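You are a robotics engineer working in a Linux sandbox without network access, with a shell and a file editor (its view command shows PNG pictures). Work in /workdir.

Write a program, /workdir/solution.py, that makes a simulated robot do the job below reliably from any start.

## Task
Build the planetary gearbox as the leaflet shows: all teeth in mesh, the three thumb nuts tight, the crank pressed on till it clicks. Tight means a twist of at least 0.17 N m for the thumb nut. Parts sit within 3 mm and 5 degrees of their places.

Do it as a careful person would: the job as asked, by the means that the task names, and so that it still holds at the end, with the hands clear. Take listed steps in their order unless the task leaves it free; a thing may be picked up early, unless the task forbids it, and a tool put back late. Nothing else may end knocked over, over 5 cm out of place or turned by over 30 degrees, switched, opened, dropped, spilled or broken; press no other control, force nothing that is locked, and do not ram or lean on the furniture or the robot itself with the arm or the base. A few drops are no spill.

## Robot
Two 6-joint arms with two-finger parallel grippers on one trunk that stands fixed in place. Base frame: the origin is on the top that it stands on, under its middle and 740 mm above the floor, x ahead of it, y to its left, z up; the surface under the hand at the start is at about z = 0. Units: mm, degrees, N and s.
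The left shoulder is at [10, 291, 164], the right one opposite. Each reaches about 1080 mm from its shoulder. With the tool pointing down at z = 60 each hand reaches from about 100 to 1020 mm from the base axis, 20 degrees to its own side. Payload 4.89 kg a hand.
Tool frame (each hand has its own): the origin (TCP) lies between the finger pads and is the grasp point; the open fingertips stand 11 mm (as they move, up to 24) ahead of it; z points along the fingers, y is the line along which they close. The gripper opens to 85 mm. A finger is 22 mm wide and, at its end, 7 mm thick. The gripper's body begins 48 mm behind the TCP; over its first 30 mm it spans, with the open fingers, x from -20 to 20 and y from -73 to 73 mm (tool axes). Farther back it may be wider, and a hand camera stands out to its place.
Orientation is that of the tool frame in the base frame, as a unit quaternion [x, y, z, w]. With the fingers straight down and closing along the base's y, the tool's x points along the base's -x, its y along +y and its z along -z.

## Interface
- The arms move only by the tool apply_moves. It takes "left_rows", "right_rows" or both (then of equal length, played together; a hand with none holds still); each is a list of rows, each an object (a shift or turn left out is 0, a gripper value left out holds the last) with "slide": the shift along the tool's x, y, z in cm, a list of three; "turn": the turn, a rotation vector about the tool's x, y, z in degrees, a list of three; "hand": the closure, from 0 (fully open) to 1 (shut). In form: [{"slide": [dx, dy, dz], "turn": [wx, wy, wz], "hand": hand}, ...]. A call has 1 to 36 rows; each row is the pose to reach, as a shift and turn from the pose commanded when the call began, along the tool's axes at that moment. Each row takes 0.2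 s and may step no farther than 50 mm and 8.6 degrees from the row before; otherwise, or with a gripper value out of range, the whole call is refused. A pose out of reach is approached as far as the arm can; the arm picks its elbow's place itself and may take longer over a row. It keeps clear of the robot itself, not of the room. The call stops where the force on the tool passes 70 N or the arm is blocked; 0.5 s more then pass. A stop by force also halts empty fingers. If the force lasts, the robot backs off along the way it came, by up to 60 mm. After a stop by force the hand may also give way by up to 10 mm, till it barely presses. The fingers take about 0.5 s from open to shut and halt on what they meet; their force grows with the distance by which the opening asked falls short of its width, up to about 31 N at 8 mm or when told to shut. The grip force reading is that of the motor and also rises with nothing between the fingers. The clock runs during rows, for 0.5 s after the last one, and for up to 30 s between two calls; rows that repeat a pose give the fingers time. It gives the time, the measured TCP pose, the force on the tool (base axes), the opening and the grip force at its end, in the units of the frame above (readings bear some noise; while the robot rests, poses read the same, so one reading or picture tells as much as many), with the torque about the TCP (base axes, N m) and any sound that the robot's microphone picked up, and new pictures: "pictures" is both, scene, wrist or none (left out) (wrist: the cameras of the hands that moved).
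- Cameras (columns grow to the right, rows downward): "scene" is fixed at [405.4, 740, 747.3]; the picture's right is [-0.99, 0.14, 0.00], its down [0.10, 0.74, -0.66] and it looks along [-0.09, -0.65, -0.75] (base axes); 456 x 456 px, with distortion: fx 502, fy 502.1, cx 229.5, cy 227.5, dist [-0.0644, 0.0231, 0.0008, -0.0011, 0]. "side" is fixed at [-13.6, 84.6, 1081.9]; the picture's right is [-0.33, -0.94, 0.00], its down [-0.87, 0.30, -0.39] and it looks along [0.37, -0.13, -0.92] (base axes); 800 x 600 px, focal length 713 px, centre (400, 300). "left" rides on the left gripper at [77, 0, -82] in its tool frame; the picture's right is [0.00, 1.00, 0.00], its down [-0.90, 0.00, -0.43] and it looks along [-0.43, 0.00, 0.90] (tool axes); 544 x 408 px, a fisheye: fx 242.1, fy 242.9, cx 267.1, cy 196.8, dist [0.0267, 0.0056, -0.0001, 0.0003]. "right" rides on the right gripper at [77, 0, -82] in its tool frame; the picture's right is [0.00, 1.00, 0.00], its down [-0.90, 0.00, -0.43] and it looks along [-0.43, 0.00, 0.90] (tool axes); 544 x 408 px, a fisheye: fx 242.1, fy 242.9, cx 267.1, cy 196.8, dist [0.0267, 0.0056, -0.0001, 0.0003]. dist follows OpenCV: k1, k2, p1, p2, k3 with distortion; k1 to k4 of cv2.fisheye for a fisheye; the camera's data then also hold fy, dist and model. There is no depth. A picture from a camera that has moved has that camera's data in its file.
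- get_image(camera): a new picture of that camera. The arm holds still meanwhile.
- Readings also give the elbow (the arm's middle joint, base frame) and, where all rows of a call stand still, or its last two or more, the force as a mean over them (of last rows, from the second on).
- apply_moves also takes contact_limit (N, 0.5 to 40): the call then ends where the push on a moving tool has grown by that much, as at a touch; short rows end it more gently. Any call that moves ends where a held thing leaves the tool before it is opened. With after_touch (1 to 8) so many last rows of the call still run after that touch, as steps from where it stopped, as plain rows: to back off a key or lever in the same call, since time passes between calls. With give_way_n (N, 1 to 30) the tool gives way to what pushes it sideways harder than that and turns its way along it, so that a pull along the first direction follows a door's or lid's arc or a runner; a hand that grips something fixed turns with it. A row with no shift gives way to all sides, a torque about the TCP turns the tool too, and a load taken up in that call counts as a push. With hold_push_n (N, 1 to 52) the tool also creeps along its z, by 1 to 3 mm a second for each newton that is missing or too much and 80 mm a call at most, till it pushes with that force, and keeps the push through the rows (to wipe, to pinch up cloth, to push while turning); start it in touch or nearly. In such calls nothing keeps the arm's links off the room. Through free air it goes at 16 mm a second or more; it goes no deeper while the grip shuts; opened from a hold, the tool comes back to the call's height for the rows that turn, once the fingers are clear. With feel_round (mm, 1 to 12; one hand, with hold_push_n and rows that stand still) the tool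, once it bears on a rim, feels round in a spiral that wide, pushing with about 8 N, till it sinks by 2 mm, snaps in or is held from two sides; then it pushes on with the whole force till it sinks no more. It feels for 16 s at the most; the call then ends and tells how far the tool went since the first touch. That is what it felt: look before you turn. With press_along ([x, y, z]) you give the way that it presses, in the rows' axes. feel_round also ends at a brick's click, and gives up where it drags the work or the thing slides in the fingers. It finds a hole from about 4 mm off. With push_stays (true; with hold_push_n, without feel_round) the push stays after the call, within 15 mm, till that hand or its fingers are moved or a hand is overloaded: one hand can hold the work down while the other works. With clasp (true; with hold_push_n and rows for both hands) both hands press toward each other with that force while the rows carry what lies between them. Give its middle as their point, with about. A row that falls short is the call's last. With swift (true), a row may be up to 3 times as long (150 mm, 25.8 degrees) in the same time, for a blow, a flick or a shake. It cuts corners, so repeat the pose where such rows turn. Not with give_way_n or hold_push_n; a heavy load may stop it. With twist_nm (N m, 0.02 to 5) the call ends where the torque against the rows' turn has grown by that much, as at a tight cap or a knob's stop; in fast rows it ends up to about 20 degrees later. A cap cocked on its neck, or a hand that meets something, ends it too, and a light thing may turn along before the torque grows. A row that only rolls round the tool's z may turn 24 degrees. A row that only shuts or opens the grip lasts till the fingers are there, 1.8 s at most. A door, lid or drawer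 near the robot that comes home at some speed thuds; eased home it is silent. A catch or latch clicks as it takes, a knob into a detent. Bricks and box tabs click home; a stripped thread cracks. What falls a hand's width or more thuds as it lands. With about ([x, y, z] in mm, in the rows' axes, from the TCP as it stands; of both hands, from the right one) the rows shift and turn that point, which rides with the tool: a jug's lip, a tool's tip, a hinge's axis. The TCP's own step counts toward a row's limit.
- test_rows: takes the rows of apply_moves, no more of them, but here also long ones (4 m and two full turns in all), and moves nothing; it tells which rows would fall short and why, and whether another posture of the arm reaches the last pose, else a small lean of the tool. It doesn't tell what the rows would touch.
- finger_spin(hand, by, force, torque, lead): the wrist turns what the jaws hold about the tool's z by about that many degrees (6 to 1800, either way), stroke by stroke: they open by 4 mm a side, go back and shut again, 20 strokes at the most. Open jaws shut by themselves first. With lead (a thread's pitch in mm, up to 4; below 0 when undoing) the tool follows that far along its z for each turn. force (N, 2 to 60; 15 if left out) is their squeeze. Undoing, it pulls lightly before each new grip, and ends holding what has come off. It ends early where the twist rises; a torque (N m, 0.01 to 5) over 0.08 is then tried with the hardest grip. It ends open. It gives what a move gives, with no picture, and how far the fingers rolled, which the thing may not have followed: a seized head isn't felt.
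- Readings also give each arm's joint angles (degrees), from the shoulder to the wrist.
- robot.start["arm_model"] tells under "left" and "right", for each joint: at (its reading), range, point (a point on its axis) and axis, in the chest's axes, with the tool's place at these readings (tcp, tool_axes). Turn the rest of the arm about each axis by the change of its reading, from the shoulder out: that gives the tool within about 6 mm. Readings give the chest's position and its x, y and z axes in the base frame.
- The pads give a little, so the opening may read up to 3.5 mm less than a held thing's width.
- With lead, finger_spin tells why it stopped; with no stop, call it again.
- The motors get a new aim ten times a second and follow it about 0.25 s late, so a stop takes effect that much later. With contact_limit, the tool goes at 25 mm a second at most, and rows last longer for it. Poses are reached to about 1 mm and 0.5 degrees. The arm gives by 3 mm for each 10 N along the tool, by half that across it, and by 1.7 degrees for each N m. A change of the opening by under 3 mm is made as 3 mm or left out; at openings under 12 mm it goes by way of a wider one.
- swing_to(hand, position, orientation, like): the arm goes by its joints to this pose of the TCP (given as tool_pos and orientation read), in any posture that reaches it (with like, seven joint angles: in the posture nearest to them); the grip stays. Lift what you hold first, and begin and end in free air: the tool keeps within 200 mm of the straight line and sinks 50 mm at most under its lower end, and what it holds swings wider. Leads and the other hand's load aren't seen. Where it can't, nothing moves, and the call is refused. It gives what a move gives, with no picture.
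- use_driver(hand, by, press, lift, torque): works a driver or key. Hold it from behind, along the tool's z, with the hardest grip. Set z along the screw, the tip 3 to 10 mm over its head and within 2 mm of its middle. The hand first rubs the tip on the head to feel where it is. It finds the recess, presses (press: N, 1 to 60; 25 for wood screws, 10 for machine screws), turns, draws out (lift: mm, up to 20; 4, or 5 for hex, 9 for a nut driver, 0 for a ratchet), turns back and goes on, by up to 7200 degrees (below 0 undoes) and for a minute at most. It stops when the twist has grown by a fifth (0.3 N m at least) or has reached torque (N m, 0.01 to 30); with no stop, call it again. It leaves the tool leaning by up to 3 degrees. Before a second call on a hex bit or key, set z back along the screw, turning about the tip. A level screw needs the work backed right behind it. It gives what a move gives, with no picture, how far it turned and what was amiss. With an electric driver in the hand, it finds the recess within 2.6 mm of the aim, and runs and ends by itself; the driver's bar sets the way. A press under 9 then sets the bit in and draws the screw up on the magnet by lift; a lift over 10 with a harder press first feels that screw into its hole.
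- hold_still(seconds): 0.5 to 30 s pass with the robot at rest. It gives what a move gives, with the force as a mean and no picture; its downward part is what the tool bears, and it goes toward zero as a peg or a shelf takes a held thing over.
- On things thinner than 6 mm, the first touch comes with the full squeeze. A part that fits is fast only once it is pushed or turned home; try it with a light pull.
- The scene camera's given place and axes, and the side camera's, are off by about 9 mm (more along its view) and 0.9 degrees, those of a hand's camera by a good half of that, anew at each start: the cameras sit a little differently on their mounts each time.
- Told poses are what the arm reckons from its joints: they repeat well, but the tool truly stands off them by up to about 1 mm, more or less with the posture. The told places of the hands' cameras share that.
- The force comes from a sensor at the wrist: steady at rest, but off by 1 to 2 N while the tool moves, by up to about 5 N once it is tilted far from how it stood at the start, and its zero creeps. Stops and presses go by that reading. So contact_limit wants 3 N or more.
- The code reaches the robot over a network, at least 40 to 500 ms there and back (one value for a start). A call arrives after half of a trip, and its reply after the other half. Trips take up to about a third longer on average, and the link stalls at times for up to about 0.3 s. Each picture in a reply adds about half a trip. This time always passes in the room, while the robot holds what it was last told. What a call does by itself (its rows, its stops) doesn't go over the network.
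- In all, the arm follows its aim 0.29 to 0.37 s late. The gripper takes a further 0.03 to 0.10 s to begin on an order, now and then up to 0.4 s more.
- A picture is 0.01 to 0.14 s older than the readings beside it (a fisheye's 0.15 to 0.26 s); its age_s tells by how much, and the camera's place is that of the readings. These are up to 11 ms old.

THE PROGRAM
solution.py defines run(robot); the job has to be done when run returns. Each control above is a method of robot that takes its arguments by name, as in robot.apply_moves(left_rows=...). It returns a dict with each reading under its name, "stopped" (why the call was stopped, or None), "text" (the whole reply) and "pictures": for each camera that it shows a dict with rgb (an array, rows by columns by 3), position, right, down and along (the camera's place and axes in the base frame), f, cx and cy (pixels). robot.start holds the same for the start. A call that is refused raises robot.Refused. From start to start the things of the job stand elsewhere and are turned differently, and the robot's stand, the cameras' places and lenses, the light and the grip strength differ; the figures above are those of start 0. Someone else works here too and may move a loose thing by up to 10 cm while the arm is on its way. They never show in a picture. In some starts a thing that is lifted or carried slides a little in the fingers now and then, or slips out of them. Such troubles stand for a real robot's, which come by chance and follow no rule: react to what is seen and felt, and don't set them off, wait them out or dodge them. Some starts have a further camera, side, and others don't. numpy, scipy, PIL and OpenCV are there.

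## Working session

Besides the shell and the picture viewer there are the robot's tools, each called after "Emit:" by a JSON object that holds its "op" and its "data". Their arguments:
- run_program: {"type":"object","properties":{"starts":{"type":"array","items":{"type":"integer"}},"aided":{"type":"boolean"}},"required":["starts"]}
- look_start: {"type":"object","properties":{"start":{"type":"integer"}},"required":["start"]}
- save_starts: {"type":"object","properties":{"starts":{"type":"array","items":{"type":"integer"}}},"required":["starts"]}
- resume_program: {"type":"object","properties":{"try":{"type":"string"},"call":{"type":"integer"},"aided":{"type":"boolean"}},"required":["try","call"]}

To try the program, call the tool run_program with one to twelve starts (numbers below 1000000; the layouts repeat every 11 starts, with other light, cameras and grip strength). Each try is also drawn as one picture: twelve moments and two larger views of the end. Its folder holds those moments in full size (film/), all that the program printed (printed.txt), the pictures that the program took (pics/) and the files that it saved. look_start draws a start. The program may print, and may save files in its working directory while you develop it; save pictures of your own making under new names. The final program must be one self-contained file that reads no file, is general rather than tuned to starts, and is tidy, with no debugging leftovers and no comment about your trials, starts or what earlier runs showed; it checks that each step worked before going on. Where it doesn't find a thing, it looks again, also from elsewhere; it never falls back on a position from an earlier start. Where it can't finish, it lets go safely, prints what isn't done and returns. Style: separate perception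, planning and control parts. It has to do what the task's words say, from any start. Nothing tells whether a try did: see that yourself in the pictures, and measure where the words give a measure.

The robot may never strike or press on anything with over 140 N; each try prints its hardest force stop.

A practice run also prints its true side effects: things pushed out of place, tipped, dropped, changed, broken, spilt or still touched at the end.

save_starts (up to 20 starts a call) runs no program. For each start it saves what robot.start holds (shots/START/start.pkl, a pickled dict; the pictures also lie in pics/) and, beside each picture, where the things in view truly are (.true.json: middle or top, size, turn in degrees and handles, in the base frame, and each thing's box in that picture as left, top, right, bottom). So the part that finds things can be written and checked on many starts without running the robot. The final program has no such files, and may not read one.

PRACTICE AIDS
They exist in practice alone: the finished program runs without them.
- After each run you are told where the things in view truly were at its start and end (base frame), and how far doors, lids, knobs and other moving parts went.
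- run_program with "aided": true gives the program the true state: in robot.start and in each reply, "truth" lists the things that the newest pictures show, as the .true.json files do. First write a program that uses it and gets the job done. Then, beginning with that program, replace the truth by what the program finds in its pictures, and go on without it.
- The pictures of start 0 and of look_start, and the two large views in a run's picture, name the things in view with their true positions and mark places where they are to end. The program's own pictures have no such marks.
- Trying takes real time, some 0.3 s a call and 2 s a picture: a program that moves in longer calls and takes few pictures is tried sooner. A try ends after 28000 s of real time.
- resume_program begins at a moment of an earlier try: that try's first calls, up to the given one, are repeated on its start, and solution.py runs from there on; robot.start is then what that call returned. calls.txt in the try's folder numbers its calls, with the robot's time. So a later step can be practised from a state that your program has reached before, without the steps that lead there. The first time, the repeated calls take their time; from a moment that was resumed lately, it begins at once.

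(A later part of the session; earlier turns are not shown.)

```bash
cd /workdir && cat dev/src/c_perception.py
```

```text
# ======================================================================================================
# Perception
# ======================================================================================================

@dataclass
class Mount:
    """How a hand camera sits on its tool."""
    told: np.ndarray                                                    # in the tool's frame, as the robot tells it
    offset: np.ndarray = field(default_factory=lambda: np.zeros(3))     # of told camera places from told tool places
    correction: np.ndarray = field(default_factory=lambda: np.eye(4))   # from the told camera to the true one


def camera_pose(picture):
    result = pose(picture['position'])
    axes = np.stack([picture['right'], picture['down'], picture['along']], 1)
    result[:3, :3] = Rotation.from_matrix(axes).as_matrix()
    return result


def sample(image, pixels):
    """Interpolated values of an image at pixels of any shape (..., 2)."""
    flat = np.asarray(pixels, np.float32).reshape(-1, 2)
    padded = np.resize(flat, (len(flat) // 256 + 1, 256, 2))
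    values = cv2.remap(image, padded, None, cv2.INTER_LINEAR, borderMode=cv2.BORDER_CONSTANT)
    return values.reshape(-1, *image.shape[2:])[:len(flat)].reshape(*pixels.shape[:-1], *image.shape[2:])


class View:
    """One picture of a hand's fisheye camera, scaled so that the bare table is white with a brightness of 1."""

    def __init__(self, picture, mount, reading, opening, screens):
        self.mount, self.opening = mount, opening
        self.reading = reading      # the tool pose last read
        self.screens = screens      # balls that stand for the robot's links
        self.stated = camera_pose(picture)
        self.focal = np.array([picture['f'], picture.get('fy', picture['f'])])
        self.middle = np.array([picture['cx'], picture['cy']])
        self.distortion = np.array(picture['dist'], float)[:4]
        rgb = np.asarray(picture['rgb'], np.float32)
        self.free = self._free_pixels(rgb)
        self.image = rgb / self._table_colour(rgb[self.free > 0][::7])
        self.hue, self.saturation, self.value = cv2.split(
            cv2.cvtColor(cv2.GaussianBlur(self.image, (0, 0), 0.7), cv2.COLOR_RGB2HSV))
        self._likeness = {}

    @property
    def told(self):
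        return shifted(self.stated, -self.mount.offset)

    @property
    def tool(self):
        return self.told @ inverse(self.mount.told)

    @property
    def camera(self):
        return self.told @ self.mount.correction

    @property
    def eye(self):
        return self.camera[:3, 3]

    def _free_pixels(self, rgb):
        """Mask of the pixels that lie inside the lens's circle and do not show the gripper."""
        height, width = rgb.shape[:2]
        pixels = np.stack(np.meshgrid(np.arange(0, width, 2), np.arange(0, height, 2)), -1) + 0.5
        to_tool = inverse(self.tool)
        rays = (self.rays(pixels) @ to_tool[:3, :3].T).reshape(-1, 3).astype(np.float32)
        free = np.linalg.norm((pixels - self.middle) / self.focal, axis=-1).ravel() < 1.1
        for low, high in gripper_boxes(self.opening):
            near, far = box_crossing(transform(to_tool, self.eye).astype(np.float32), rays, low - 0.7, high + 0.7)
            free &= near >= far
        mask = cv2.resize(free.reshape(pixels.shape[:2]).astype(np.float32), (width, height),
                          interpolation=cv2.INTER_NEAREST)
        return cv2.erode(mask, np.ones((3, 3)), borderValue=0)

    @staticmethod
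    def _table_colour(colours):
        value = colours.max(1)
        grey = (value - colours.min(1) < 0.27 * value) & (value > 0.6 * np.percentile(value, 85))
        return np.median(colours[grey] if grey.sum() > 50 else colours, 0) + 1.0

    def _bend(self, angle):
        return 1.0 + np.polyval([*self.distortion[::-1], 0.0], angle * angle)

    def lens(self, points):
        """Pixels of points given in the camera's frame."""
        off_axis = np.hypot(points[..., 0], points[..., 1]) + 1e-9
        angle = np.arctan2(off_axis, points[..., 2])
        return self.middle + self.focal * points[..., :2] * (angle * self._bend(angle) / off_axis)[..., None]

    def project(self, points):
        return self.lens(transform(inverse(self.camera), points))

    def rays(self, pixels):
        bent = (pixels - self.middle) / self.focal
        size = np.linalg.norm(bent, axis=-1) + 1e-9
        angle = size
        for _ in range(4):
            angle = size / self._bend(angle)
        local = np.concatenate([bent * (np.sin(angle) / size)[..., None], np.cos(angle)[..., None]], -1)
        return local @ self.camera[:3, :3].T

    def on_level(self, pixels, z):
        """Where the rays through these pixels meet a level plane."""
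        rays = self.rays(np.asarray(pixels, float))
        return self.eye + rays * ((z - self.eye[2]) / np.minimum(rays[..., 2], -1e-3))[..., None]

    def sees(self, points):
        return sample(self.free, self.project(points)) > 0.99

    def pixels_per_mm(self, point):
        return self.focal[0] / np.linalg.norm(point - self.eye)

    def likeness(self, colour):
        """Map of how much each pixel looks like a part of this colour, from 0 to 1."""
        if colour not in self._likeness:
            self._likeness[colour] = self._compute_likeness(colour).astype(np.float32)
        return self._likeness[colour]

    def _compute_likeness(self, colour):
        vivid = ramp(self.saturation, 0.2, 0.42) * ramp(self.saturation * self.value, 0.04, 0.1)
        if colour == 'table':
            return ramp(self.saturation, 0.3, 0.2) * ramp(self.value, 0.4, 0.55)
        if colour == 'paper':
            return ramp(self.saturation, 0.3, 0.2) * ramp(self.value, 0.9, 1.4)
        if colour == 'dark':
            return ramp(self.value, 0.62, 0.4) * (1 - ramp(self.saturation * self.value, 0.14, 0.24))
        if colour == 'black':
            return ramp(self.value / self._background(), 0.75, 0.5) * (1 - ramp(self.saturation * self.value, 0.1, 0.18))
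        if colour == 'white':
            return ramp(self.value / self._background(), 1.06, 1.18) * (1 - vivid)
        if colour == 'steel':
            smooth = cv2.medianBlur(np.clip(self.image * 140, 0, 255).astype(np.uint8), 35) / 140.0
            return ramp(np.linalg.norm(self.image - smooth, axis=2), 0.05, 0.25)
        return vivid * ramp(np.abs(wrap(self.hue - colour)), 17.0, 9.0)

    def _background(self):
        """Brightness of the table round each pixel."""
        table_like = (self.free > 0) & (self.saturation < 0.2) & (self.value > 0.5)
        small = (np.where(table_like, np.minimum(self.value, 1.8), 1.0)[::4, ::4] * 140).astype(np.uint8)
        return cv2.resize(cv2.medianBlur(small, 27), self.value.shape[::-1]).astype(np.float32) / 140.0

    def edge_feature(self, colour, crease):
        """Map that is higher on the inner side of a part's edge than on the outer side."""
        if colour in ('dark', 'black'):
            return 1.0 / (self.value + 0.1)
        if colour == 'white':
            return (self.value * (1.0 - self.saturation) + 0.05) ** 2
        return (self.likeness(colour) * self.value if crease else self.likeness(colour)) + 0.2


# ---- Fitting a model's edges to pictures -------------------------------------------------------------

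@dataclass
class Edges:
    """Points on a model (in its frame) with the pixels where the picture shows them."""
    view: View
    points: np.ndarray
    pixels: np.ndarray
    normals: np.ndarray
    sought: int

    def misfit(self, model_to_camera):
        return ((self.view.lens(transform(model_to_camera, self.points)) - self.pixels) * self.normals).sum(1)


@dataclass
class Fit:
    pose: np.ndarray
    support: float      # share of the model's visible edge points that lie on an edge of the picture
    count: int          # number of those points


def depths(thing, view, pixels):
    to_thing = inverse(thing.pose)
    return thing.kind.solid.hit(transform(to_thing, view.eye), view.rays(pixels) @ to_thing[:3, :3].T)


def visible_edges(thing, view, others, with_creases):
    """The model's edge points that the view should show: points, pixels, outward normals, crease or outline."""
    solid = thing.kind.solid
    eye = transform(inverse(thing.pose), view.eye)
    to_eye, sides = eye[:2] - solid.points[:, :2], solid.corners
    facing = [sides[:, k] * to_eye[:, 1] - sides[:, k + 1] * to_eye[:, 0] for k in (0, 2)]
    index = np.flatnonzero(facing[0] * facing[1] <= 0)
    pixels = view.project(transform(thing.pose, solid.points[index]))
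    tangents = view.project(transform(thing.pose, solid.points[index] + 0.2 * solid.along[index])) - pixels
    distance = np.linalg.norm(solid.points[index] - eye, axis=1)
    normals = unit(tangents)[:, ::-1] * (1, -1)
    keep = np.linalg.norm(tangents, axis=1) > 0.06 * view.focal[0] / distance
    keep &= np.minimum(sample(view.free, pixels + 2 * normals), sample(view.free, pixels - 2 * normals)) > 0.99
    index, pixels, normals, distance = index[keep], pixels[keep], normals[keep], distance[keep]

    ahead, behind = (depths(thing, view, pixels + side * normals) for side in (0.7, -0.7))
    outline = np.isfinite(ahead) != np.isfinite(behind)
    outward = np.where(np.isfinite(ahead), -1.0, 1.0)
    crease = np.zeros(len(index), bool)
    if with_creases:
        to_local = thing.pose[:3, :3]
        sunk = [solid.points[index, 2] - eye[2] - np.minimum(depths(thing, view, pixels + side * normals), 1e4)
                * (view.rays(pixels + side * normals) @ to_local)[:, 2] for side in (2.0, -2.0)]
        level = [np.abs(drop) < 0.55 for drop in sunk]
        crease = solid.on_top[index] & ~outline & ((level[0] & (sunk[1] > 0.7)) | (level[1] & (sunk[0] > 0.7)))
        outward = np.where(crease, np.where(level[0], -1.0, 1.0), outward)
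    keep = outline | crease
    index, pixels, distance, crease = index[keep], pixels[keep], distance[keep], crease[keep]
    normals = (normals * outward[:, None])[keep]

    keep = np.isfinite(depths(thing, view, pixels - 2.5 * normals))
    keep &= crease | np.isinf(depths(thing, view, pixels + 3.0 * normals))
    for other in others:
        for side in (-2.5, 2.5):
            depth = depths(other, view, pixels + side * normals)
            keep &= np.isinf(depth) if other.kind.colour == thing.kind.colour else depth > distance - 1.0
    return solid.points[index[keep]], pixels[keep], normals[keep], crease[keep]


def find_edges(thing, view, reach, others=()):
    """Searches across each of the model's edges, `reach` pixels either way, for that edge in the picture."""
    points, pixels, normals, crease = visible_edges(thing, view, others, thing.kind.creases and reach <= 4)
    if not len(points):
        return Edges(view, points, pixels, normals, 0)
    offsets = np.arange(-reach - 2.5, reach + 2.51, 0.5)
    lines = pixels[:, None] + offsets[None, :, None] * normals[:, None]
    colours = sample(view.image, lines)
    slope = ndimage.gaussian_filter1d(np.linalg.norm(colours[:, 2:] - colours[:, :-2], axis=2), 1.0, axis=1)[:, 3:-3]
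    feature = sample(view.edge_feature(thing.kind.colour, False), lines)
    if crease.any():
        feature[crease] = sample(view.edge_feature(thing.kind.colour, True), lines[crease])
    drop = (1.0 - feature[:, 8:] / np.maximum(feature[:, :-8], 1e-3))[:, 1:-1]
    free = sample(view.free, lines)
    offsets = offsets[5:-5]
    before, here, after = slope[:, :-2], slope[:, 1:-1], slope[:, 2:]
    usable = (here >= before) & (here > after) & (drop > 0.15) & (np.minimum(free[:, 9:-1], free[:, 1:-9]) > 0.5)
    score = usable * drop * np.sqrt(here) * (1.0 - 0.3 * (offsets / reach) ** 2)
    best = np.arange(len(points)), score.argmax(1)
    peak = offsets[best[1]] + 0.25 * (before - after)[best] / np.minimum((before - 2 * here + after)[best], -1e-6)
    found = score[best] > 0
    return Edges(view, points[found], (pixels + peak[:, None] * normals)[found], normals[found], len(points))


def nudged(frame, change, pivot):
    """The pose shifted by change[:3] and turned by change[3:6] about the point `pivot` of its own frame."""
    return shifted(turned_about(frame, transform(frame, pivot), change[3:6]), change[:3])


def refine(kinds, start, views, spread, others=(), reaches=(6, 3, 2, 2), expected=None):
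    """Fits the pose shared by rigidly joined models. `spread` tells how far the three shifts and three turns may
    plausibly lie from the expected pose."""
    expected = start if expected is None else expected
    pivot = kinds[0].solid.skin.mean(0) * UP
    change = np.zeros(7)
    change[:3] = transform(start, pivot) - transform(expected, pivot)
    change[3:6] = turn_of(start @ inverse(expected))
    spread = np.array([*spread, 0.3])       # the last unknown is how far blur moves all edges outward
    found = []

    def misfits(values):
        placed = nudged(expected, values, pivot)
        return [edges.misfit(to_camera @ placed) + values[6] for edges, to_camera in found]

    def residuals(values, softness):
        weighted = [np.sign(misfit) * np.sqrt(np.log1p((misfit / softness) ** 2)) * softness
                    / (0.8 * np.sqrt(max(len(misfit), 150) / 150)) for misfit in misfits(values)]
        return np.concatenate(weighted + [values / spread])

    for reach in reaches:
        placed = nudged(expected, change, pivot)
        found = [(find_edges(Thing(kind, placed), view, reach, others), inverse(view.camera))
                 for view in views for kind in kinds]
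        change = least_squares(residuals, change, args=(0.3 * reach,), x_scale=np.minimum(spread, 1), max_nfev=8).x
    count = sum(int((np.abs(misfit) < 1.0).sum()) for misfit in misfits(change))
    return Fit(nudged(expected, change, pivot), count / max(1, sum(edges.sought for edges, _ in found)), count)


def align(mount, views):
    """Splits the step from the tool's told place to the camera's into a part that turns with the tool and one that
    does not; the views have to be turned in different ways."""
    turns = np.vstack([np.c_[view.reading[:3, :3], np.eye(3)] for view in views] + [0.2 * np.eye(6)[3:]])
    steps = np.concatenate([(view.stated - view.reading)[:3, 3] for view in views] + [np.zeros(3)])
    mount.told[:3, 3], mount.offset = np.linalg.lstsq(turns, steps, rcond=None)[0].reshape(2, 3)


def calibrate(mount, views, plate):
    """Finds the mount's correction from views of the base plate. Returns the plate's fit."""
    values = np.zeros(8)
    spread = np.array([8.0, 8.0, 15.0, 1.0, 1.0, 1.0, 50.0, 50.0])
    found = []

    def misfits(trial):
        correction, placed = pose(trial[:3], trial[3:6]), shifted(plate, (*trial[6:], 0))
        return np.concatenate([edges.misfit(inverse(edges.view.told @ correction) @ placed) for edges in found])

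    for reach in (36, 18, 8, 4, 2, 2):
        found = [find_edges(Thing(BASE, shifted(plate, (*values[6:], 0))), view, reach) for view in views]
        values = least_squares(lambda trial: np.r_[misfits(trial), trial / spread], values,
                               loss='soft_l1', f_scale=0.1 * reach, max_nfev=20).x
        mount.correction = pose(values[:3], values[3:6])
    count = int((np.abs(misfits(values)) < 1.0).sum())
    return Fit(shifted(plate, (*values[6:], 0)), count / max(1, sum(edges.sought for edges in found)), count)


# ---- Finding a part's pose without a close guess ----------------------------------------------------

def match_silhouette(kind, guess, view, radius):
    """Slides the model's silhouette up to `radius` mm over the part's colour. Returns the score and the pose."""
    points = transform(guess, kind.solid.skin)
    centre = points.mean(0)
    scale = view.pixels_per_mm(centre)
    pixels = np.round(view.project(points)).astype(int)
    margin = int(radius * scale) + 2
    low, high = pixels.min(0) - 3, pixels.max(0) + 4
    if (high - low).max() > 900 or not view.sees(points[::20]).any():
        return -np.inf, guess
    shape = np.zeros((high - low)[::-1], np.float32)
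    shape[pixels[:, 1] - low[1], pixels[:, 0] - low[0]] = 1.0
    shape = cv2.morphologyEx(shape, cv2.MORPH_CLOSE, np.ones((int(1.5 * scale) + 2,) * 2), borderValue=0)
    likeness = view.likeness(kind.colour)
    evidence = (likeness - (1.0 - likeness) * np.maximum(view.likeness('table'), 0.3)) * view.free
    window = cv2.warpAffine(evidence, np.c_[np.eye(2), margin - low], tuple(int(n) for n in high - low + 2 * margin))
    _, score, _, corner = cv2.minMaxLoc(cv2.matchTemplate(window, shape, cv2.TM_CCORR))
    moved = view.on_level(view.project(centre) + np.array(corner) - margin, centre[2])
    return score / scale ** 2, shifted(guess, moved - centre)


@cache
def fallen_poses(kind):
    """The ways other than upright in which a part can lie on the table: its centre of mass is lowest in them."""
    solid = kind.solid
    rows, columns = np.nonzero(solid.heights > 0)
    tops = solid.heights[rows, columns]
    mass_centre = np.average(np.c_[solid.low[:2] + np.c_[columns, rows] * solid.CELL, (tops + solid.low[2]) / 2],
                             axis=0, weights=tops - solid.low[2])
    spins, tips = np.meshgrid(np.arange(0.0, max(kind.period, 1), 3.0), np.arange(45.0, 180.1, 3.0), indexing='ij')
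    turns = Rotation.from_euler('zx', np.c_[spins.ravel(), tips.ravel()], degrees=True)
    ups = turns.inv().apply(UP)
    lows = (ups @ solid.points[::2].T).min(1)
    heights = (ups @ mass_centre - lows).reshape(spins.shape)
    stable = (heights <= ndimage.minimum_filter(heights, 7, mode=('wrap', 'nearest'))) & (heights < 32.0) & (tips > 45.0)
    ways = []
    for index in sorted(np.flatnonzero(stable), key=lambda index: heights.flat[index]):
        if all(ups[index] @ way[2, :3] < 0.97 for way in ways) and not (kind.reversible and ups[index, 2] < -0.9):
            ways.append(pose((0, 0, -lows[index]), turns[index].as_rotvec(degrees=True)))
    return ways


def locate_lying(kind, way, period, near, views, radius, others):
    """Best fit of a part that lies in a given way, which looks the same after a turn by `period`."""
    matches = []
    for yaw in np.arange(0, max(period, 1), 5.0 if period < 360 else 10.0):
        guess = upright(0, 0, 0, yaw) @ way
        guess = shifted(guess, (np.asarray(near) - Thing(kind, guess).centre) * (1, 1, 0))
        matches.append(match_silhouette(kind, guess, views[0], radius))
    matches.sort(key=lambda match: -match[0])
    fits = [Fit(matches[0][1], 0.0, 0)]
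    for score, guess in matches[:3]:
        if score > 0.3 * kind.area[0] and score > 0.8 * matches[0][0]:
            guess = match_silhouette(kind, guess, views[0], 4.0)[1]
            fits.append(refine([kind], guess, views, (20, 20, 0.8, 0.01, 0.01, 20), others))
    return max(fits, key=lambda fit: fit.support)


def locate(kind, near, views, ways, radius=25.0, others=()):
    """Best fit of a part that lies in one of these ways within `radius` of a point; the first view is the best."""
    return max((locate_lying(kind, way, kind.period if abs(way[2, 2]) > 0.99 else 360, near, views, radius, others)
                for way in ways), key=lambda fit: fit.support)


def usual_poses(kind):
    return [np.eye(4)] + (fallen_poses(kind)[:2] if kind is CRANK else [])


def locate_studs(plate, views, others=()):
    """The base's pose, given where its plate is: tries every turn and fits the best one."""
    turns = np.arange(-60.0, 60.0, 1.0)
    axis = (STUD_PLACES[:, None] + np.linspace(40.0, 56.0, 6)[:, None] * UP).reshape(-1, 3)
    points = np.array([transform(plate @ upright(0, 0, 0, turn), axis) for turn in turns])
    score = sum(sample(view.likeness('steel') * view.free, view.project(points)).sum(1) for view in views)
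    best = turns[ndimage.gaussian_filter1d(score, 1.0, mode='wrap').argmax()]
    return refine([BASE, STUDS], plate @ upright(0, 0, 0, best), views, (5, 5, 0.8, 0.01, 0.01, 5), others, (4, 3, 2))


# ---- Searching the table -----------------------------------------------------------------------------

@dataclass
class Sighting:
    place: np.ndarray
    weight: float
    view: View


def in_sight(eye, point, balls):
    """Whether the line from the eye to the point passes clear of all the balls."""
    ray = np.asarray(point) - eye
    share = np.clip((balls[:, :3] - eye) @ ray / (ray @ ray), 0.0, 1.0)
    return bool(np.all(np.linalg.norm(eye + share[:, None] * ray - balls[:, :3], axis=1) > balls[:, 3]))


def sightings(kind, view):
    """Patches of the part's colour and size that have bare table round them."""
    mask = ((view.likeness(kind.colour) > 0.5) & (view.free > 0)).astype(np.uint8)
    count, labels, stats, centres = cv2.connectedComponentsWithStats(cv2.morphologyEx(mask, cv2.MORPH_CLOSE, np.ones((3, 3))))
    for label in np.flatnonzero(stats[1:, cv2.CC_STAT_AREA] > 15) + 1:
        place = view.on_level(centres[label], kind.solid.skin[:, 2].mean())
        scale = view.pixels_per_mm(place)
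        steepness = unit(view.eye - place)[2]
        area = stats[label, cv2.CC_STAT_AREA] / scale ** 2
        if steepness < 0.55 or not kind.area[0] * steepness < area < kind.area[1]:
            continue
        distance = cv2.distanceTransform((labels != label).astype(np.uint8), cv2.DIST_L2, 3)
        margin = (distance > 2.5) & (distance < 4.5 + 5.0 * scale)
        bare = (view.likeness('table') * view.free)[margin].mean()
        darkness = np.median(view.value[labels == label]) / max(np.median(view.value[margin]), 0.1)
        if bare > 0.6 and (kind.colour != 'black' or darkness < 0.6) and in_sight(view.eye, place, view.screens):
            weight = view.likeness(kind.colour)[labels == label].mean() * bare ** 2 * scale * steepness
            yield Sighting(place, weight * min(1.0, area / (1.5 * kind.area[0])), view)


def grouped(found, radius=30.0):
    """Sightings of the same place, with the best sighting and the best group first."""
    groups = []
    for sighting in sorted(found, key=lambda sighting: -sighting.weight):
        group = next((group for group in groups if flat_distance(group[0].place, sighting.place) < radius), None)
        groups.append([sighting]) if group is None else group.append(sighting)
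    return sorted(groups, key=lambda group: -sum(sighting.weight for sighting in group))


def leaflet_points(across, up):
    """Points on the leaflet's face in its own frame; `up` runs from 0 at its lower edge to 1 at its top."""
    across, up = np.broadcast_arrays(across, up)
    return np.stack([up * LEAFLET_DEPTH, across, up * LEAFLET_HEIGHT], -1)


def locate_leaflet(views):
    """The pose at which the leaflet's lower and side edges best part paper from what is round it."""
    cell, ups = 4.0, np.array([0.0, 0.12, 0.24, 0.36, 0.48])
    xs, ys = np.arange(200.0, 1000.0, cell), np.arange(-700.0, 700.0, cell)
    maps = []
    for up in ups:
        points = np.stack(np.broadcast_arrays(xs[:, None], ys, up * LEAFLET_HEIGHT), -1)
        total, weight = 0.0, 0.05
        for view in views:
            pixels = view.project(points)
            trust = sample(view.free, pixels) * (300.0 / np.linalg.norm(points - view.eye, axis=-1)) ** 3
            total, weight = total + trust * sample(view.likeness('paper'), pixels), weight + trust
        maps.append(total / weight)
    half = LEAFLET_WIDTH / 2
    edge = [(0, (0, y), (1, 0)) for y in np.linspace(-half + 10, half - 10, 12)]
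    edge += [(k, (ups[k] * LEAFLET_DEPTH + 8, side * half), (0, -side)) for k in range(len(ups)) for side in (-1, 1)]

    def contrast(turn):
        total = 0.0
        for level, point, inward in edge:
            inner, outer = (transform(upright(0, 0, 0, turn), (*np.add(point, depth * np.array(inward)), 0))[:2] / cell
                            for depth in (5.0, -5.0))
            inside, outside = (np.roll(maps[level], -np.round(shift).astype(int), (0, 1)) for shift in (inner, outer))
            total = total + np.clip(inside - outside, -0.2, 0.3) + 0.1 * inside
        return total

    turns = np.arange(-25.0, 25.1, 1.0)
    scores = np.array([contrast(turn) for turn in turns])[:, :-40, 70:-70]
    turn, row, column = np.unravel_index(scores.argmax(), scores.shape)
    return Fit(upright(xs[row], ys[column + 70], 0, turns[turn]), float(scores.max()) / (0.4 * len(edge)), len(edge))


def leaflet_balls(leaflet):
    """The leaflet's face and the foot behind it."""
    across = np.linspace(-LEAFLET_WIDTH / 2, LEAFLET_WIDTH / 2, 30)[:, None]
    face = leaflet_points(across, np.linspace(0.0, 1.0, 22))
    foot = leaflet_points(across, np.linspace(0.0, LEAFLET_FOOT / LEAFLET_DEPTH, 12)) * (1, 1, 0)
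    return balls_at(transform(leaflet, np.concatenate([face, foot], 1)), 11.0)


class Scene:
    """What is known of where the things are."""

    def __init__(self, leaflet):
        self.leaflet = leaflet_balls(leaflet)
        self.base = None
        self.parts = []

    def loose(self, kind):
        return [part for part in self.parts if part.kind is kind and not part.mounted]

    def mounted(self, kind=None):
        return [part for part in self.parts if part.mounted and kind in (None, part.kind)]

    def gearbox(self):
        return [Thing(BASE, self.base), Thing(STUDS, self.base), *self.mounted()] if self.base is not None else []

    def things(self):
        return self.gearbox() + [part for part in self.parts if not part.mounted]

    def move_base(self, base):
        for part in self.mounted():
            part.pose = base @ inverse(self.base) @ part.pose
        self.base = base

    def find(self, kind, views):
        """Groups of sightings of this kind of part on the open table, the surest first."""
        others = [thing for thing in self.things() if thing.kind is not kind or thing.mounted]
        taken = np.vstack([thing.points[:, :2] for thing in others] + [self.leaflet[:, :2]])
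        found = [sighting for view in views for sighting in sightings(kind, view)
                 if in_sight(view.eye, sighting.place, self.leaflet)
                 and np.linalg.norm(taken - sighting.place[:2], axis=1).min() > 11.0]
        return [group for group in grouped(found) if sum(sighting.weight for sighting in group) > 0.45]

    def update(self, views, held=None):
        """Notes the loose parts that the views show, and forgets those that they show to be gone."""
        for kind in LOOSE_KINDS:
            unseen = [part for part in self.loose(kind) if part is not held]
            wanted = kind.count - len(self.mounted(kind)) - (held is not None and held.kind is kind)
            seen = []
            for group in self.find(kind, views)[:wanted]:
                part = min(unseen, key=lambda part: flat_distance(part.centre, group[0].place), default=None)
                if part is not None and flat_distance(part.centre, group[0].place) < 14.0:
                    unseen.remove(part)
                else:
                    part = Thing(kind, locate(kind, group[0].place, [group[0].view], usual_poses(kind)).pose)
                    note('new', kind.name, show(part.pose))
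                seen.append(part)
            unseen.sort(key=lambda part: any(self._exposed(part, view) for view in views))
            self.parts = [part for part in self.parts if part.kind is not kind or part.mounted or part is held]
            self.parts += (seen + unseen)[:wanted]

    def _exposed(self, part, view):
        return view.sees(part.points[::10]).all() and in_sight(view.eye, part.centre, np.vstack([view.screens, self.leaflet]))
```

```bash
cd /workdir && cat dev/src/d_planning.py
```

```text
# ======================================================================================================
# Planning
# ======================================================================================================

class Chain:
    """Kinematics of one arm with its elbow up. The left arm is the mirror image of the right one."""

    def __init__(self, model, chest):
        points, axes = np.array(model['point']) + chest, np.array(model['axis'])
        self.side = float(np.sign(points[0, 1]))
        self.mirror = np.diag([1.0, -self.side, 1.0, 1.0])
        self.foot = points[0]
        self.upper, self.fore = (np.linalg.norm(np.cross(points[b] - points[a], axes[1])) for a, b in ((1, 3), (3, 4)))
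        self.offset = abs((points[5] - points[0]) @ axes[1])
        self.wrist = abs((points[6] - points[5]) @ axes[5])
        self.hand = abs((np.array(model['tcp']) + chest - points[5]) @ axes[6])
        self.limits = np.delete(np.array(model['range'], float), 2, 0) + (1.5, -1.5)
        self.limits[4] = 25.0, 155.0        # away from the wrist's singular postures

    def _frames(self, joints):
        steps = [pose(transform(self.mirror, self.foot), (0, 0, joints[0])),
                 pose((0, self.offset, 0), (0, joints[1], 0)),
                 pose((0, 0, self.upper), (0, joints[2], 0)),
                 pose((0, 0, self.fore), (0, -joints[3], 0)),
                 pose((self.wrist, 0, 0), (90.0 - joints[4], 0, 0)),
                 pose((0, 0, -self.hand), (0, 180, 0)) @ pose(turn=(0, 0, joints[5]))]
        return [self.mirror @ frame @ self.mirror for frame in itertools.accumulate(steps, np.matmul)]

    def tool(self, joints):
        return self._frames(joints)[-1]

    def joints(self, tool):
        """Joint angles that give this tool pose, or None."""
        tool = self.mirror @ tool @ self.mirror
        along = tool[:3, 2]
        wrist = tool[:3, 3] - self.hand * along - transform(self.mirror, self.foot)
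        radius = np.hypot(wrist[0], wrist[1])
        if radius < self.offset + 10.0:
            return None
        swing = bearing(wrist) - np.degrees(np.arcsin(self.offset / radius))
        ahead, across = heading(swing), heading(swing + 90.0)
        link = unit(np.cross(along, across))
        out, up = (wrist - self.wrist * link) @ ahead, (wrist - self.wrist * link)[2]
        cosine = (out ** 2 + up ** 2 - self.upper ** 2 - self.fore ** 2) / (2 * self.upper * self.fore)
        if abs(cosine) > 0.97:
            return None
        elbow = np.arccos(cosine)
        shoulder = np.arctan2(out, up) - np.arctan2(self.fore * np.sin(elbow), self.upper + self.fore * cosine)
        joints = np.degrees([0.0, shoulder, elbow, shoulder + elbow + np.arctan2(link[2], link @ ahead),
                             np.arccos(along @ across), np.arctan2(link @ tool[:3, 1], -link @ tool[:3, 0])])
        joints[0], joints[3] = wrap(swing), wrap(joints[3] - 100.0) + 100.0
        return joints if np.all((self.limits[:, 0] < joints) & (joints < self.limits[:, 1])) else None

    def balls(self, joints):
        """The links as balls: those from the pedestal to the elbow, and those from there to the wrist."""
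        turret, upper, fore, first, second, _ = self._frames(joints)
        inward = -self.side
        near = [beads(turret, (0, 0, 30 - self.foot[2]), (0, 0, 40 - self.foot[2]), 76),
                beads(turret, (0, 0, -70), (0, 0, 15), 60), beads(turret, (0, 0, 0), (0, inward * 155, 0), 60),
                beads(upper, (0, 0, 0), (0, 0, self.upper), 50), beads(fore, (0, -inward * 130, 0), (0, 15 * inward, 0), 57)]
        far = [beads(fore, (0, -inward * 127, 200), (0, -inward * 127, self.fore), 39),
               beads(first, (0, -inward * 145, 0), (0, 0, 0), 40), beads(first, (-10, 0, 0), (self.wrist, 0, 0), 40),
               beads(second, (0, 0, 20), (0, 0, -100), 40)]
        return np.vstack(near), np.vstack(far)


# ---- Keeping clear -----------------------------------------------------------------------------------

CAMERA_AND_PLUG = np.array([((38.0, -17.0, -126.0), (100.0, 17.0, -75.0)), ((-56.0, -25.0, -122.0), (-38.0, 25.0, -77.0))])
CAMERA_PLACE = np.array([77.0, 0.0, -82.0])
TRUNK = beads(np.eye(4), (0, 0, 0), (0, 0, 350), 38)
HOVER = 45.0                # height over a grip from which the hand goes straight down
CORNERS = np.array(list(itertools.product((0, 1), repeat=3)))


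def hand_boxes(opening):
    return np.concatenate([gripper_boxes(opening), CAMERA_AND_PLUG])


def lowest(boxes, frame):
    return transform(frame, boxes[:, CORNERS, np.arange(3)])[..., 2].min()


def box_gap(boxes, frame, balls):
    """Least distance between boxes given in a frame and balls."""
    balls = balls[np.linalg.norm(balls[:, :3] - frame[:3, 3], axis=1) < 220.0 + balls[:, 3]]
    points = transform(inverse(frame), balls[:, :3])
    outside = np.maximum(boxes[:, None, 0] - points, points - boxes[:, None, 1])
    distance = np.linalg.norm(np.maximum(outside, 0.0), axis=2) + np.minimum(outside.max(2), 0.0)
    return (distance - balls[:, 3]).min(initial=np.inf)


def ball_gap(these, those):
    return (cdist(these[:, :3], those[:, :3]) - these[:, 3, None] - those[:, 3]).min(initial=np.inf)


def line(start, end, step=40.0, turn_step=8.0):
    """Poses from after `start` to `end` on a straight line."""
    shift, turn = end[:3, 3] - start[:3, 3], turn_of(end @ inverse(start))
    count = int(np.ceil(max(np.linalg.norm(shift) / step, np.linalg.norm(turn) / turn_step, 0.5)))
    return [shifted(turned_about(start, start[:3, 3], share * turn), share * shift)
            for share in np.arange(1, count + 1) / count]


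def nearest_on_path(path, tool):
    poses = path[:1] + [step for a, b in zip(path, path[1:]) for step in line(a, b, 0.1, 0.1)]
    return min(poses, key=lambda step: np.linalg.norm((step - tool)[:3, 3]) + np.linalg.norm(turn_of(step @ inverse(tool))))


def sweep(chain, start, end):
    """Poses from after `start` to `end`, with all joints moving evenly; None if either is out of reach."""
    first, last = chain.joints(start), chain.joints(end)
    if first is None or last is None:
        return None
    poses = [chain.tool(joints) for joints in np.linspace(first, last, 13)]
    longest = max(len(line(a, b, 3.0, 0.6)) for a, b in zip(poses, poses[1:]))
    return [chain.tool(joints) for joints in np.linspace(first, last, longest + 1)[1:]]


class Room:
    """What one arm has to keep clear of: the table, the things on it, the other arm and its own links."""

    def __init__(self, chain, things, leaflet, other_arm):
        self.chain, self.leaflet = chain, leaflet
        self.robot = np.vstack([TRUNK, other_arm])
        self.other_arm = other_arm
        self.things = np.vstack([leaflet] + [balls_at(thing.points, 1.0) for thing in things])

    def gap(self, tool, opening, load=None):
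        """How far the hand and its load (a thing in the tool's frame) stay from the table and the things.
        Minus infinity where the arm cannot take the pose."""
        joints = self.chain.joints(tool)
        if joints is None:
            return -np.inf
        (near, far), boxes = self.chain.balls(joints), hand_boxes(opening)
        robot = np.vstack([near, self.robot])
        if (ball_gap(far, near) < 45.0 or ball_gap(near, self.other_arm) < 30.0 or (far[:, 2] - far[:, 3]).min() < 20.0
                or ball_gap(far, np.vstack([self.robot, self.leaflet])) < 25.0 or box_gap(boxes, tool, robot) < 23.0):
            return -np.inf
        gap = min(lowest(boxes, tool), box_gap(boxes, tool, self.things))
        if load is not None:
            box, frame = np.array([(load.kind.solid.low, load.kind.solid.high)]), tool @ load.pose
            gap = min(gap, lowest(box, frame), box_gap(box, frame, self.things),
                      10.0 + (cdist(transform(tool, load.points[::8]), robot[:, :3]) - robot[:, 3]).min())
        return gap

    def allows(self, tool, opening, rise=HOVER):
        """Whether the hand can come straight down to this pose from `rise` above it."""
        return all(self.gap(shifted(tool, share * rise * UP), opening) > least
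                   for share, least in ((0.0, 0.4), (1.0, 6.0), (0.5, 1.0), (0.2, 0.4)))

    def routes(self, start, goal, opening, load=None):
        """Clear paths from start to goal, the lowest first: up, across by the joints, and down."""
        midway = tool_down(self.chain.foot * (1, 1, 0) + (350.0, -100.0 * self.chain.side, 0.0))
        for via, height in itertools.product(([], [midway]), (0.0, 60.0, 90.0, 130.0, 180.0, 250.0, 330.0)):
            stops = [at_height(stop, max(stop[2, 3], height)) for stop in (start, *via, goal)]
            sweeps = [sweep(self.chain, a, b) for a, b in zip(stops, stops[1:])]
            if all(poses is not None for poses in sweeps):
                across = sum(sweeps, [])
                up, down = (line(a, b) if abs(a[2, 3] - b[2, 3]) > 0.1 else []
                            for a, b in ((start, stops[0]), (stops[-1], goal)))
                least = min(12.0, max(0.0, min(self.gap(stop, opening, load) for stop in (stops[0], stops[-1])) - 1.0))
                if (all(self.gap(tool, opening, load) > least for tool in across)
                        and all(self.gap(tool, opening, load) > 0.0 for tool in up + down)):
                    yield up + across + down

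    def viewpoints(self, point, yaw, distance, opening, load=None, slant=5.0):
        """Tool poses from which the camera sees the point from about this distance, the fittest first.
        `slant` is how far toward the fingers the line of sight should lie from the tool's z."""
        options = itertools.product(np.arange(-180.0, 180.0, 30.0), (0.0, -20.0, -40.0, 20.0),
                                    (0.0, 12.0, 24.0, -15.0), (1.0, 1.25, 1.6))
        for turn, lean, more, farther in sorted(options, key=lambda option: np.abs(option) @ (0.01, 0.06, 0.04, 2.5)):
            angle = np.radians(slant + more)
            tool = tool_down((0, 0, 0), yaw + turn, lean)
            sight = farther * distance * tool[:3, :3] @ (-np.sin(angle), 0.0, np.cos(angle))
            tool = shifted(tool, point - sight - tool[:3, :3] @ CAMERA_PLACE)
            if slant + more < 31.0 and self.gap(tool, opening, load) > 10.0:
                screens = np.vstack([self.chain.balls(self.chain.joints(tool))[0], self.other_arm, self.leaflet])
                if in_sight(point - sight, point - 0.2 * sight, screens + (0, 0, 0, 15.0)):
                    yield tool


# ---- Grips -------------------------------------------------------------------------------------------

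@dataclass
class Handle:
    """A place to grip a part: an upright line midway between the pads, and the yaws that the tool may have there."""
    place: np.ndarray
    bottom: float
    top: float
    width: float
    yaws: tuple
    for_mounting: bool = True


ALL_ROUND = tuple(np.arange(0.0, 360.0, 15.0))
CENTRE = np.zeros(3)
HANDLES = {
    RING: [Handle(57.25 * heading(stud + offset), 3.0, 20.0, 12.0, (stud + offset - 90.0, stud + offset + 90.0))
           for stud in STUD_ANGLES for offset in (35.0, 45.0, 55.0, 65.0, 75.0, 85.0)],
    CARRIER: [Handle(30.0 * heading(angle), 1.5, 8.0, 20.0, (angle,)) for angle in PIN_ANGLES]
    + [Handle(30.0 * heading(angle), 1.5, 8.0, 20.0, (angle + 180.0,), False) for angle in PIN_ANGLES]
    + [Handle(place, 10.0, 27.0, 10.0, ALL_ROUND[::2], False) for place in PIN_PLACES],
    PLANET: [Handle(CENTRE, 13.5, 24.0, 20.0, ALL_ROUND)],
    SUN: [Handle(CENTRE, 25.0, 41.0, 18.0, ALL_ROUND)],
    SPACER: [Handle(CENTRE, 2.0, 15.0, 15.0, ALL_ROUND)],
    BRIDGE: [Handle(CENTRE, 6.5, 14.0, 31.0, ALL_ROUND)]
    + [Handle(35.0 * heading(angle), 1.5, 5.0, 17.5, (angle, angle + 180.0), False) for angle in STUD_ANGLES],
    NUT: [Handle(CENTRE, 3.0, 13.0, 23.5, ALL_ROUND)],
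    CRANK: [Handle(CENTRE, 2.0, 12.0, 24.0, (0.0, 180.0)),
            Handle(np.array([37.8, 0.0, 0.0]), 16.0, 36.0, 14.0, ALL_ROUND, False)],
}


@dataclass
class Grip:
    tool: np.ndarray        # in the part's frame
    width: float
    cost: float

    @property
    def opening(self):
        return self.width + 12.0


def grip_at(handle, yaw, lean=0.0, sideways=0.0, depth=None):
    """The grip that has the handle's middle `depth` behind the fingertips and `sideways` off the pads' middle."""
    full_depth = (handle.top - handle.bottom) / 2
    depth = full_depth if depth is None else min(depth, full_depth)
    middle = handle.place + (handle.bottom + full_depth) * UP
    tool = tool_down(middle, yaw, lean) @ pose((-sideways, 0, depth - fingertip_reach(handle.width)))
    return Grip(tool, handle.width, abs(sideways) / 8.0 + (full_depth - depth) / 8.0)


def mounting_grips(kind):
    return [grip_at(handle, yaw) for handle in HANDLES[kind] if handle.for_mounting for yaw in handle.yaws]


def moving_grips(part, way):
    """Grips that fit the part and clear the table both as it lies and as it would lie in the given way."""
    own = balls_at(part.kind.solid.sparse, 0.0)
    for handle in HANDLES[part.kind]:
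        boxes = hand_boxes(handle.width + 2.0)
        for yaw, lean in itertools.product(handle.yaws, np.arange(-180.0, 180.0, 5.0)):
            turn = tool_down((0, 0, 0), yaw, lean)
            ups = [(frame @ turn)[2, :3] for frame in (part.pose, way)]
            if all(abs(up[1]) < 0.2 and -0.72 < up[0] < 0.87 and up[2] < 0 for up in ups):
                options = [grip_at(handle, yaw, lean, sideways, depth)
                           for sideways in (0.0, -3.5, 3.5, -7.0, 7.0) for depth in (None, 4.5, 2.5)]
                for grip in sorted(options, key=lambda grip: grip.cost):
                    if (min(lowest(boxes, frame @ grip.tool) for frame in (part.pose, way)) > 1.2
                            and box_gap(boxes, grip.tool, own) > 0.7):
                        grip.cost += sum((up[0] / 0.6) ** 2 + (up[1] / 0.15) ** 2 for up in ups)
                        yield grip
                        break


# ---- Where the parts go ------------------------------------------------------------------------------

SEAT_HEIGHTS = {RING: 10.0, CARRIER: 10.0, PLANET: 18.0, SUN: 18.0, SPACER: 30.0, BRIDGE: 45.0, NUT: 50.0, CRANK: 59.0}


def vacant(places, parts):
    return [place for place in places if all(flat_distance(place, part.pose[:3, 3]) > 10.0 for part in parts)]


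def seats(kind, scene):
    """The poses, all alike, in which the next part of this kind may sit in the gearbox."""
    base, height = scene.base, SEAT_HEIGHTS[kind]
    centre = base[:2, 3]
    if kind in (RING, CARRIER, BRIDGE):
        return [upright(*centre, height, yaw_of(base) + turn) for turn in (0.0, 120.0, 240.0)]
    turns = np.arange(0.0, 360.0, TOOTH_PITCH)
    if kind in (SPACER, NUT):
        place = vacant(transform(base, STUD_PLACES), scene.mounted(kind))[0]
        return [upright(*place[:2], height, turn) for turn in turns]
    if kind is CRANK:
        sun = scene.mounted(SUN)[0].pose
        return [upright(*sun[:2, 3], height, yaw_of(sun) + turn) for turn in turns[::3]]
    # The ring has three times a planet's teeth and the sun as many, which sets their turns by the carrier's.
    ring, carrier = yaw_of(scene.mounted(RING)[0].pose), scene.mounted(CARRIER)[0].pose
    orbit = yaw_of(carrier) + PIN_ANGLES[0] - ring
    if kind is SUN:
        return [upright(*centre, height, ring + TOOTH_PITCH / 2 + 4.0 * orbit + turn) for turn in turns]
    place = vacant(transform(carrier, PIN_PLACES), scene.mounted(PLANET))[0]
    return [upright(*place[:2], height, ring - 2.0 * orbit + turn) for turn in turns]


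def free_places(part, scene):
    """Points on the table before the robot with room all round for the part and the hand, the best first."""
    size = np.linalg.norm(part.kind.solid.sparse - part.kind.solid.skin.mean(0), axis=1).max()
    taken = np.vstack([thing.points[::6, :2] for thing in scene.things() if thing is not part] + [scene.leaflet[:, :2]])
    places = np.array(list(itertools.product(np.arange(160.0, 521.0, 20.0), np.arange(-440.0, 441.0, 20.0))))
    spare = cdist(places, taken).min(1) - size
    cost = np.linalg.norm(places - part.centre[:2], axis=1) / 250.0 - np.minimum(spare, 70.0) / 25.0
    return [places[index] for index in np.argsort(cost) if spare[index] > 22.0]


@dataclass
class Plan:
    hand: str
    grip: Grip
    goal: np.ndarray        # the part's pose when it is let go
    mounts: bool


def strain(chain, tool):
    """How near the arm is to the ends of its range; it does not reach far over to the other arm's side."""
    joints = chain.joints(tool)
    if joints is None or tool[1, 3] * chain.side < -230.0:
        return np.inf
    return (joints[5] / 150.0) ** 4 + ((joints[2] - 120.0) / 45.0) ** 4


def plan_mounting(part, goals, rooms, tools):
    """The hand, grip and seat by which the upright part goes straight into the gearbox, or None."""
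    options = []
    for (hand, room), grip in itertools.product(rooms.items(), mounting_grips(part.kind)):
        pick = part.pose @ grip.tool
        cost = strain(room.chain, pick) + flat_distance(pick[:3, 3], room.chain.foot) / 100.0
        cost += abs(wrap(tool_yaw(pick) - tool_yaw(tools[hand]))) / 90.0
        if cost < np.inf and room.allows(pick, grip.opening):
            options += [(cost + strain(room.chain, goal @ grip.tool) + abs(wrap(yaw_of(goal) - yaw_of(part.pose))) / 180.0,
                         Plan(hand, grip, goal, True)) for goal in goals]
    return next((plan for cost, plan in sorted(options, key=lambda option: option[0]) if cost < np.inf
                 and rooms[plan.hand].allows(plan.goal @ plan.grip.tool, plan.grip.width + 7.0, 80.0)), None)


def plan_moving(part, way, places, rooms, tools, suits):
    """The hand, grip and goal by which the part is put down, lying in the given way, in a pose that `suits`."""
    options = []
    for grip, (hand, room) in itertools.product(moving_grips(part, way), rooms.items()):
        pick = part.pose @ grip.tool
        cost = grip.cost + strain(room.chain, pick) + flat_distance(pick[:3, 3], room.chain.foot) / 150.0
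        options.append((cost + abs(wrap(tool_yaw(pick) - tool_yaw(tools[hand]))) / 180.0, hand, grip))
    feasible = (option[1:] for option in sorted(options, key=lambda option: option[0])
                if option[0] < np.inf and rooms[option[1]].allows(part.pose @ option[2].tool, option[2].opening))
    for hand, grip in itertools.islice(feasible, 12):
        room, turn = rooms[hand], tool_yaw(part.pose @ grip.tool) - tool_yaw(way @ grip.tool)
        for place, more in itertools.product(places[:400:2], (0.0, -45.0, 45.0, -90.0, 90.0, -135.0, 135.0)):
            goal = upright(0, 0, 0, turn + more) @ way
            goal = shifted(goal, (*(place - Thing(part.kind, goal).centre[:2]), 0.0))
            if strain(room.chain, goal @ grip.tool) < 1.0 and room.allows(goal @ grip.tool, grip.opening) and suits(goal):
                return Plan(hand, grip, goal, False)
    return None


def plan_step(part, scene, rooms, tools):
    """How to mount the part, or else how to put it down so that it can be mounted or at least be stood upright."""
    kind, goals = part.kind, seats(part.kind, scene)
    plan = plan_mounting(part, goals, rooms, tools) if tilt_of(part.pose) < 10.0 else None
    if plan is not None:
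        return plan
    places = free_places(part, scene)
    plan = plan_moving(part, np.eye(4), places, rooms, tools, lambda goal: plan_mounting(Thing(kind, goal), goals, rooms, tools))
    if plan is not None:
        return plan
    for way in [part.pose]:
        onward = list(moving_grips(Thing(kind, way), np.eye(4)))
        plan = plan or plan_moving(part, way, places, rooms, tools, lambda goal: any(
            strain(room.chain, goal @ grip.tool) < 1.0 and room.allows(goal @ grip.tool, grip.opening + 10.0)
            for grip in onward for room in rooms.values()))
    return plan
```

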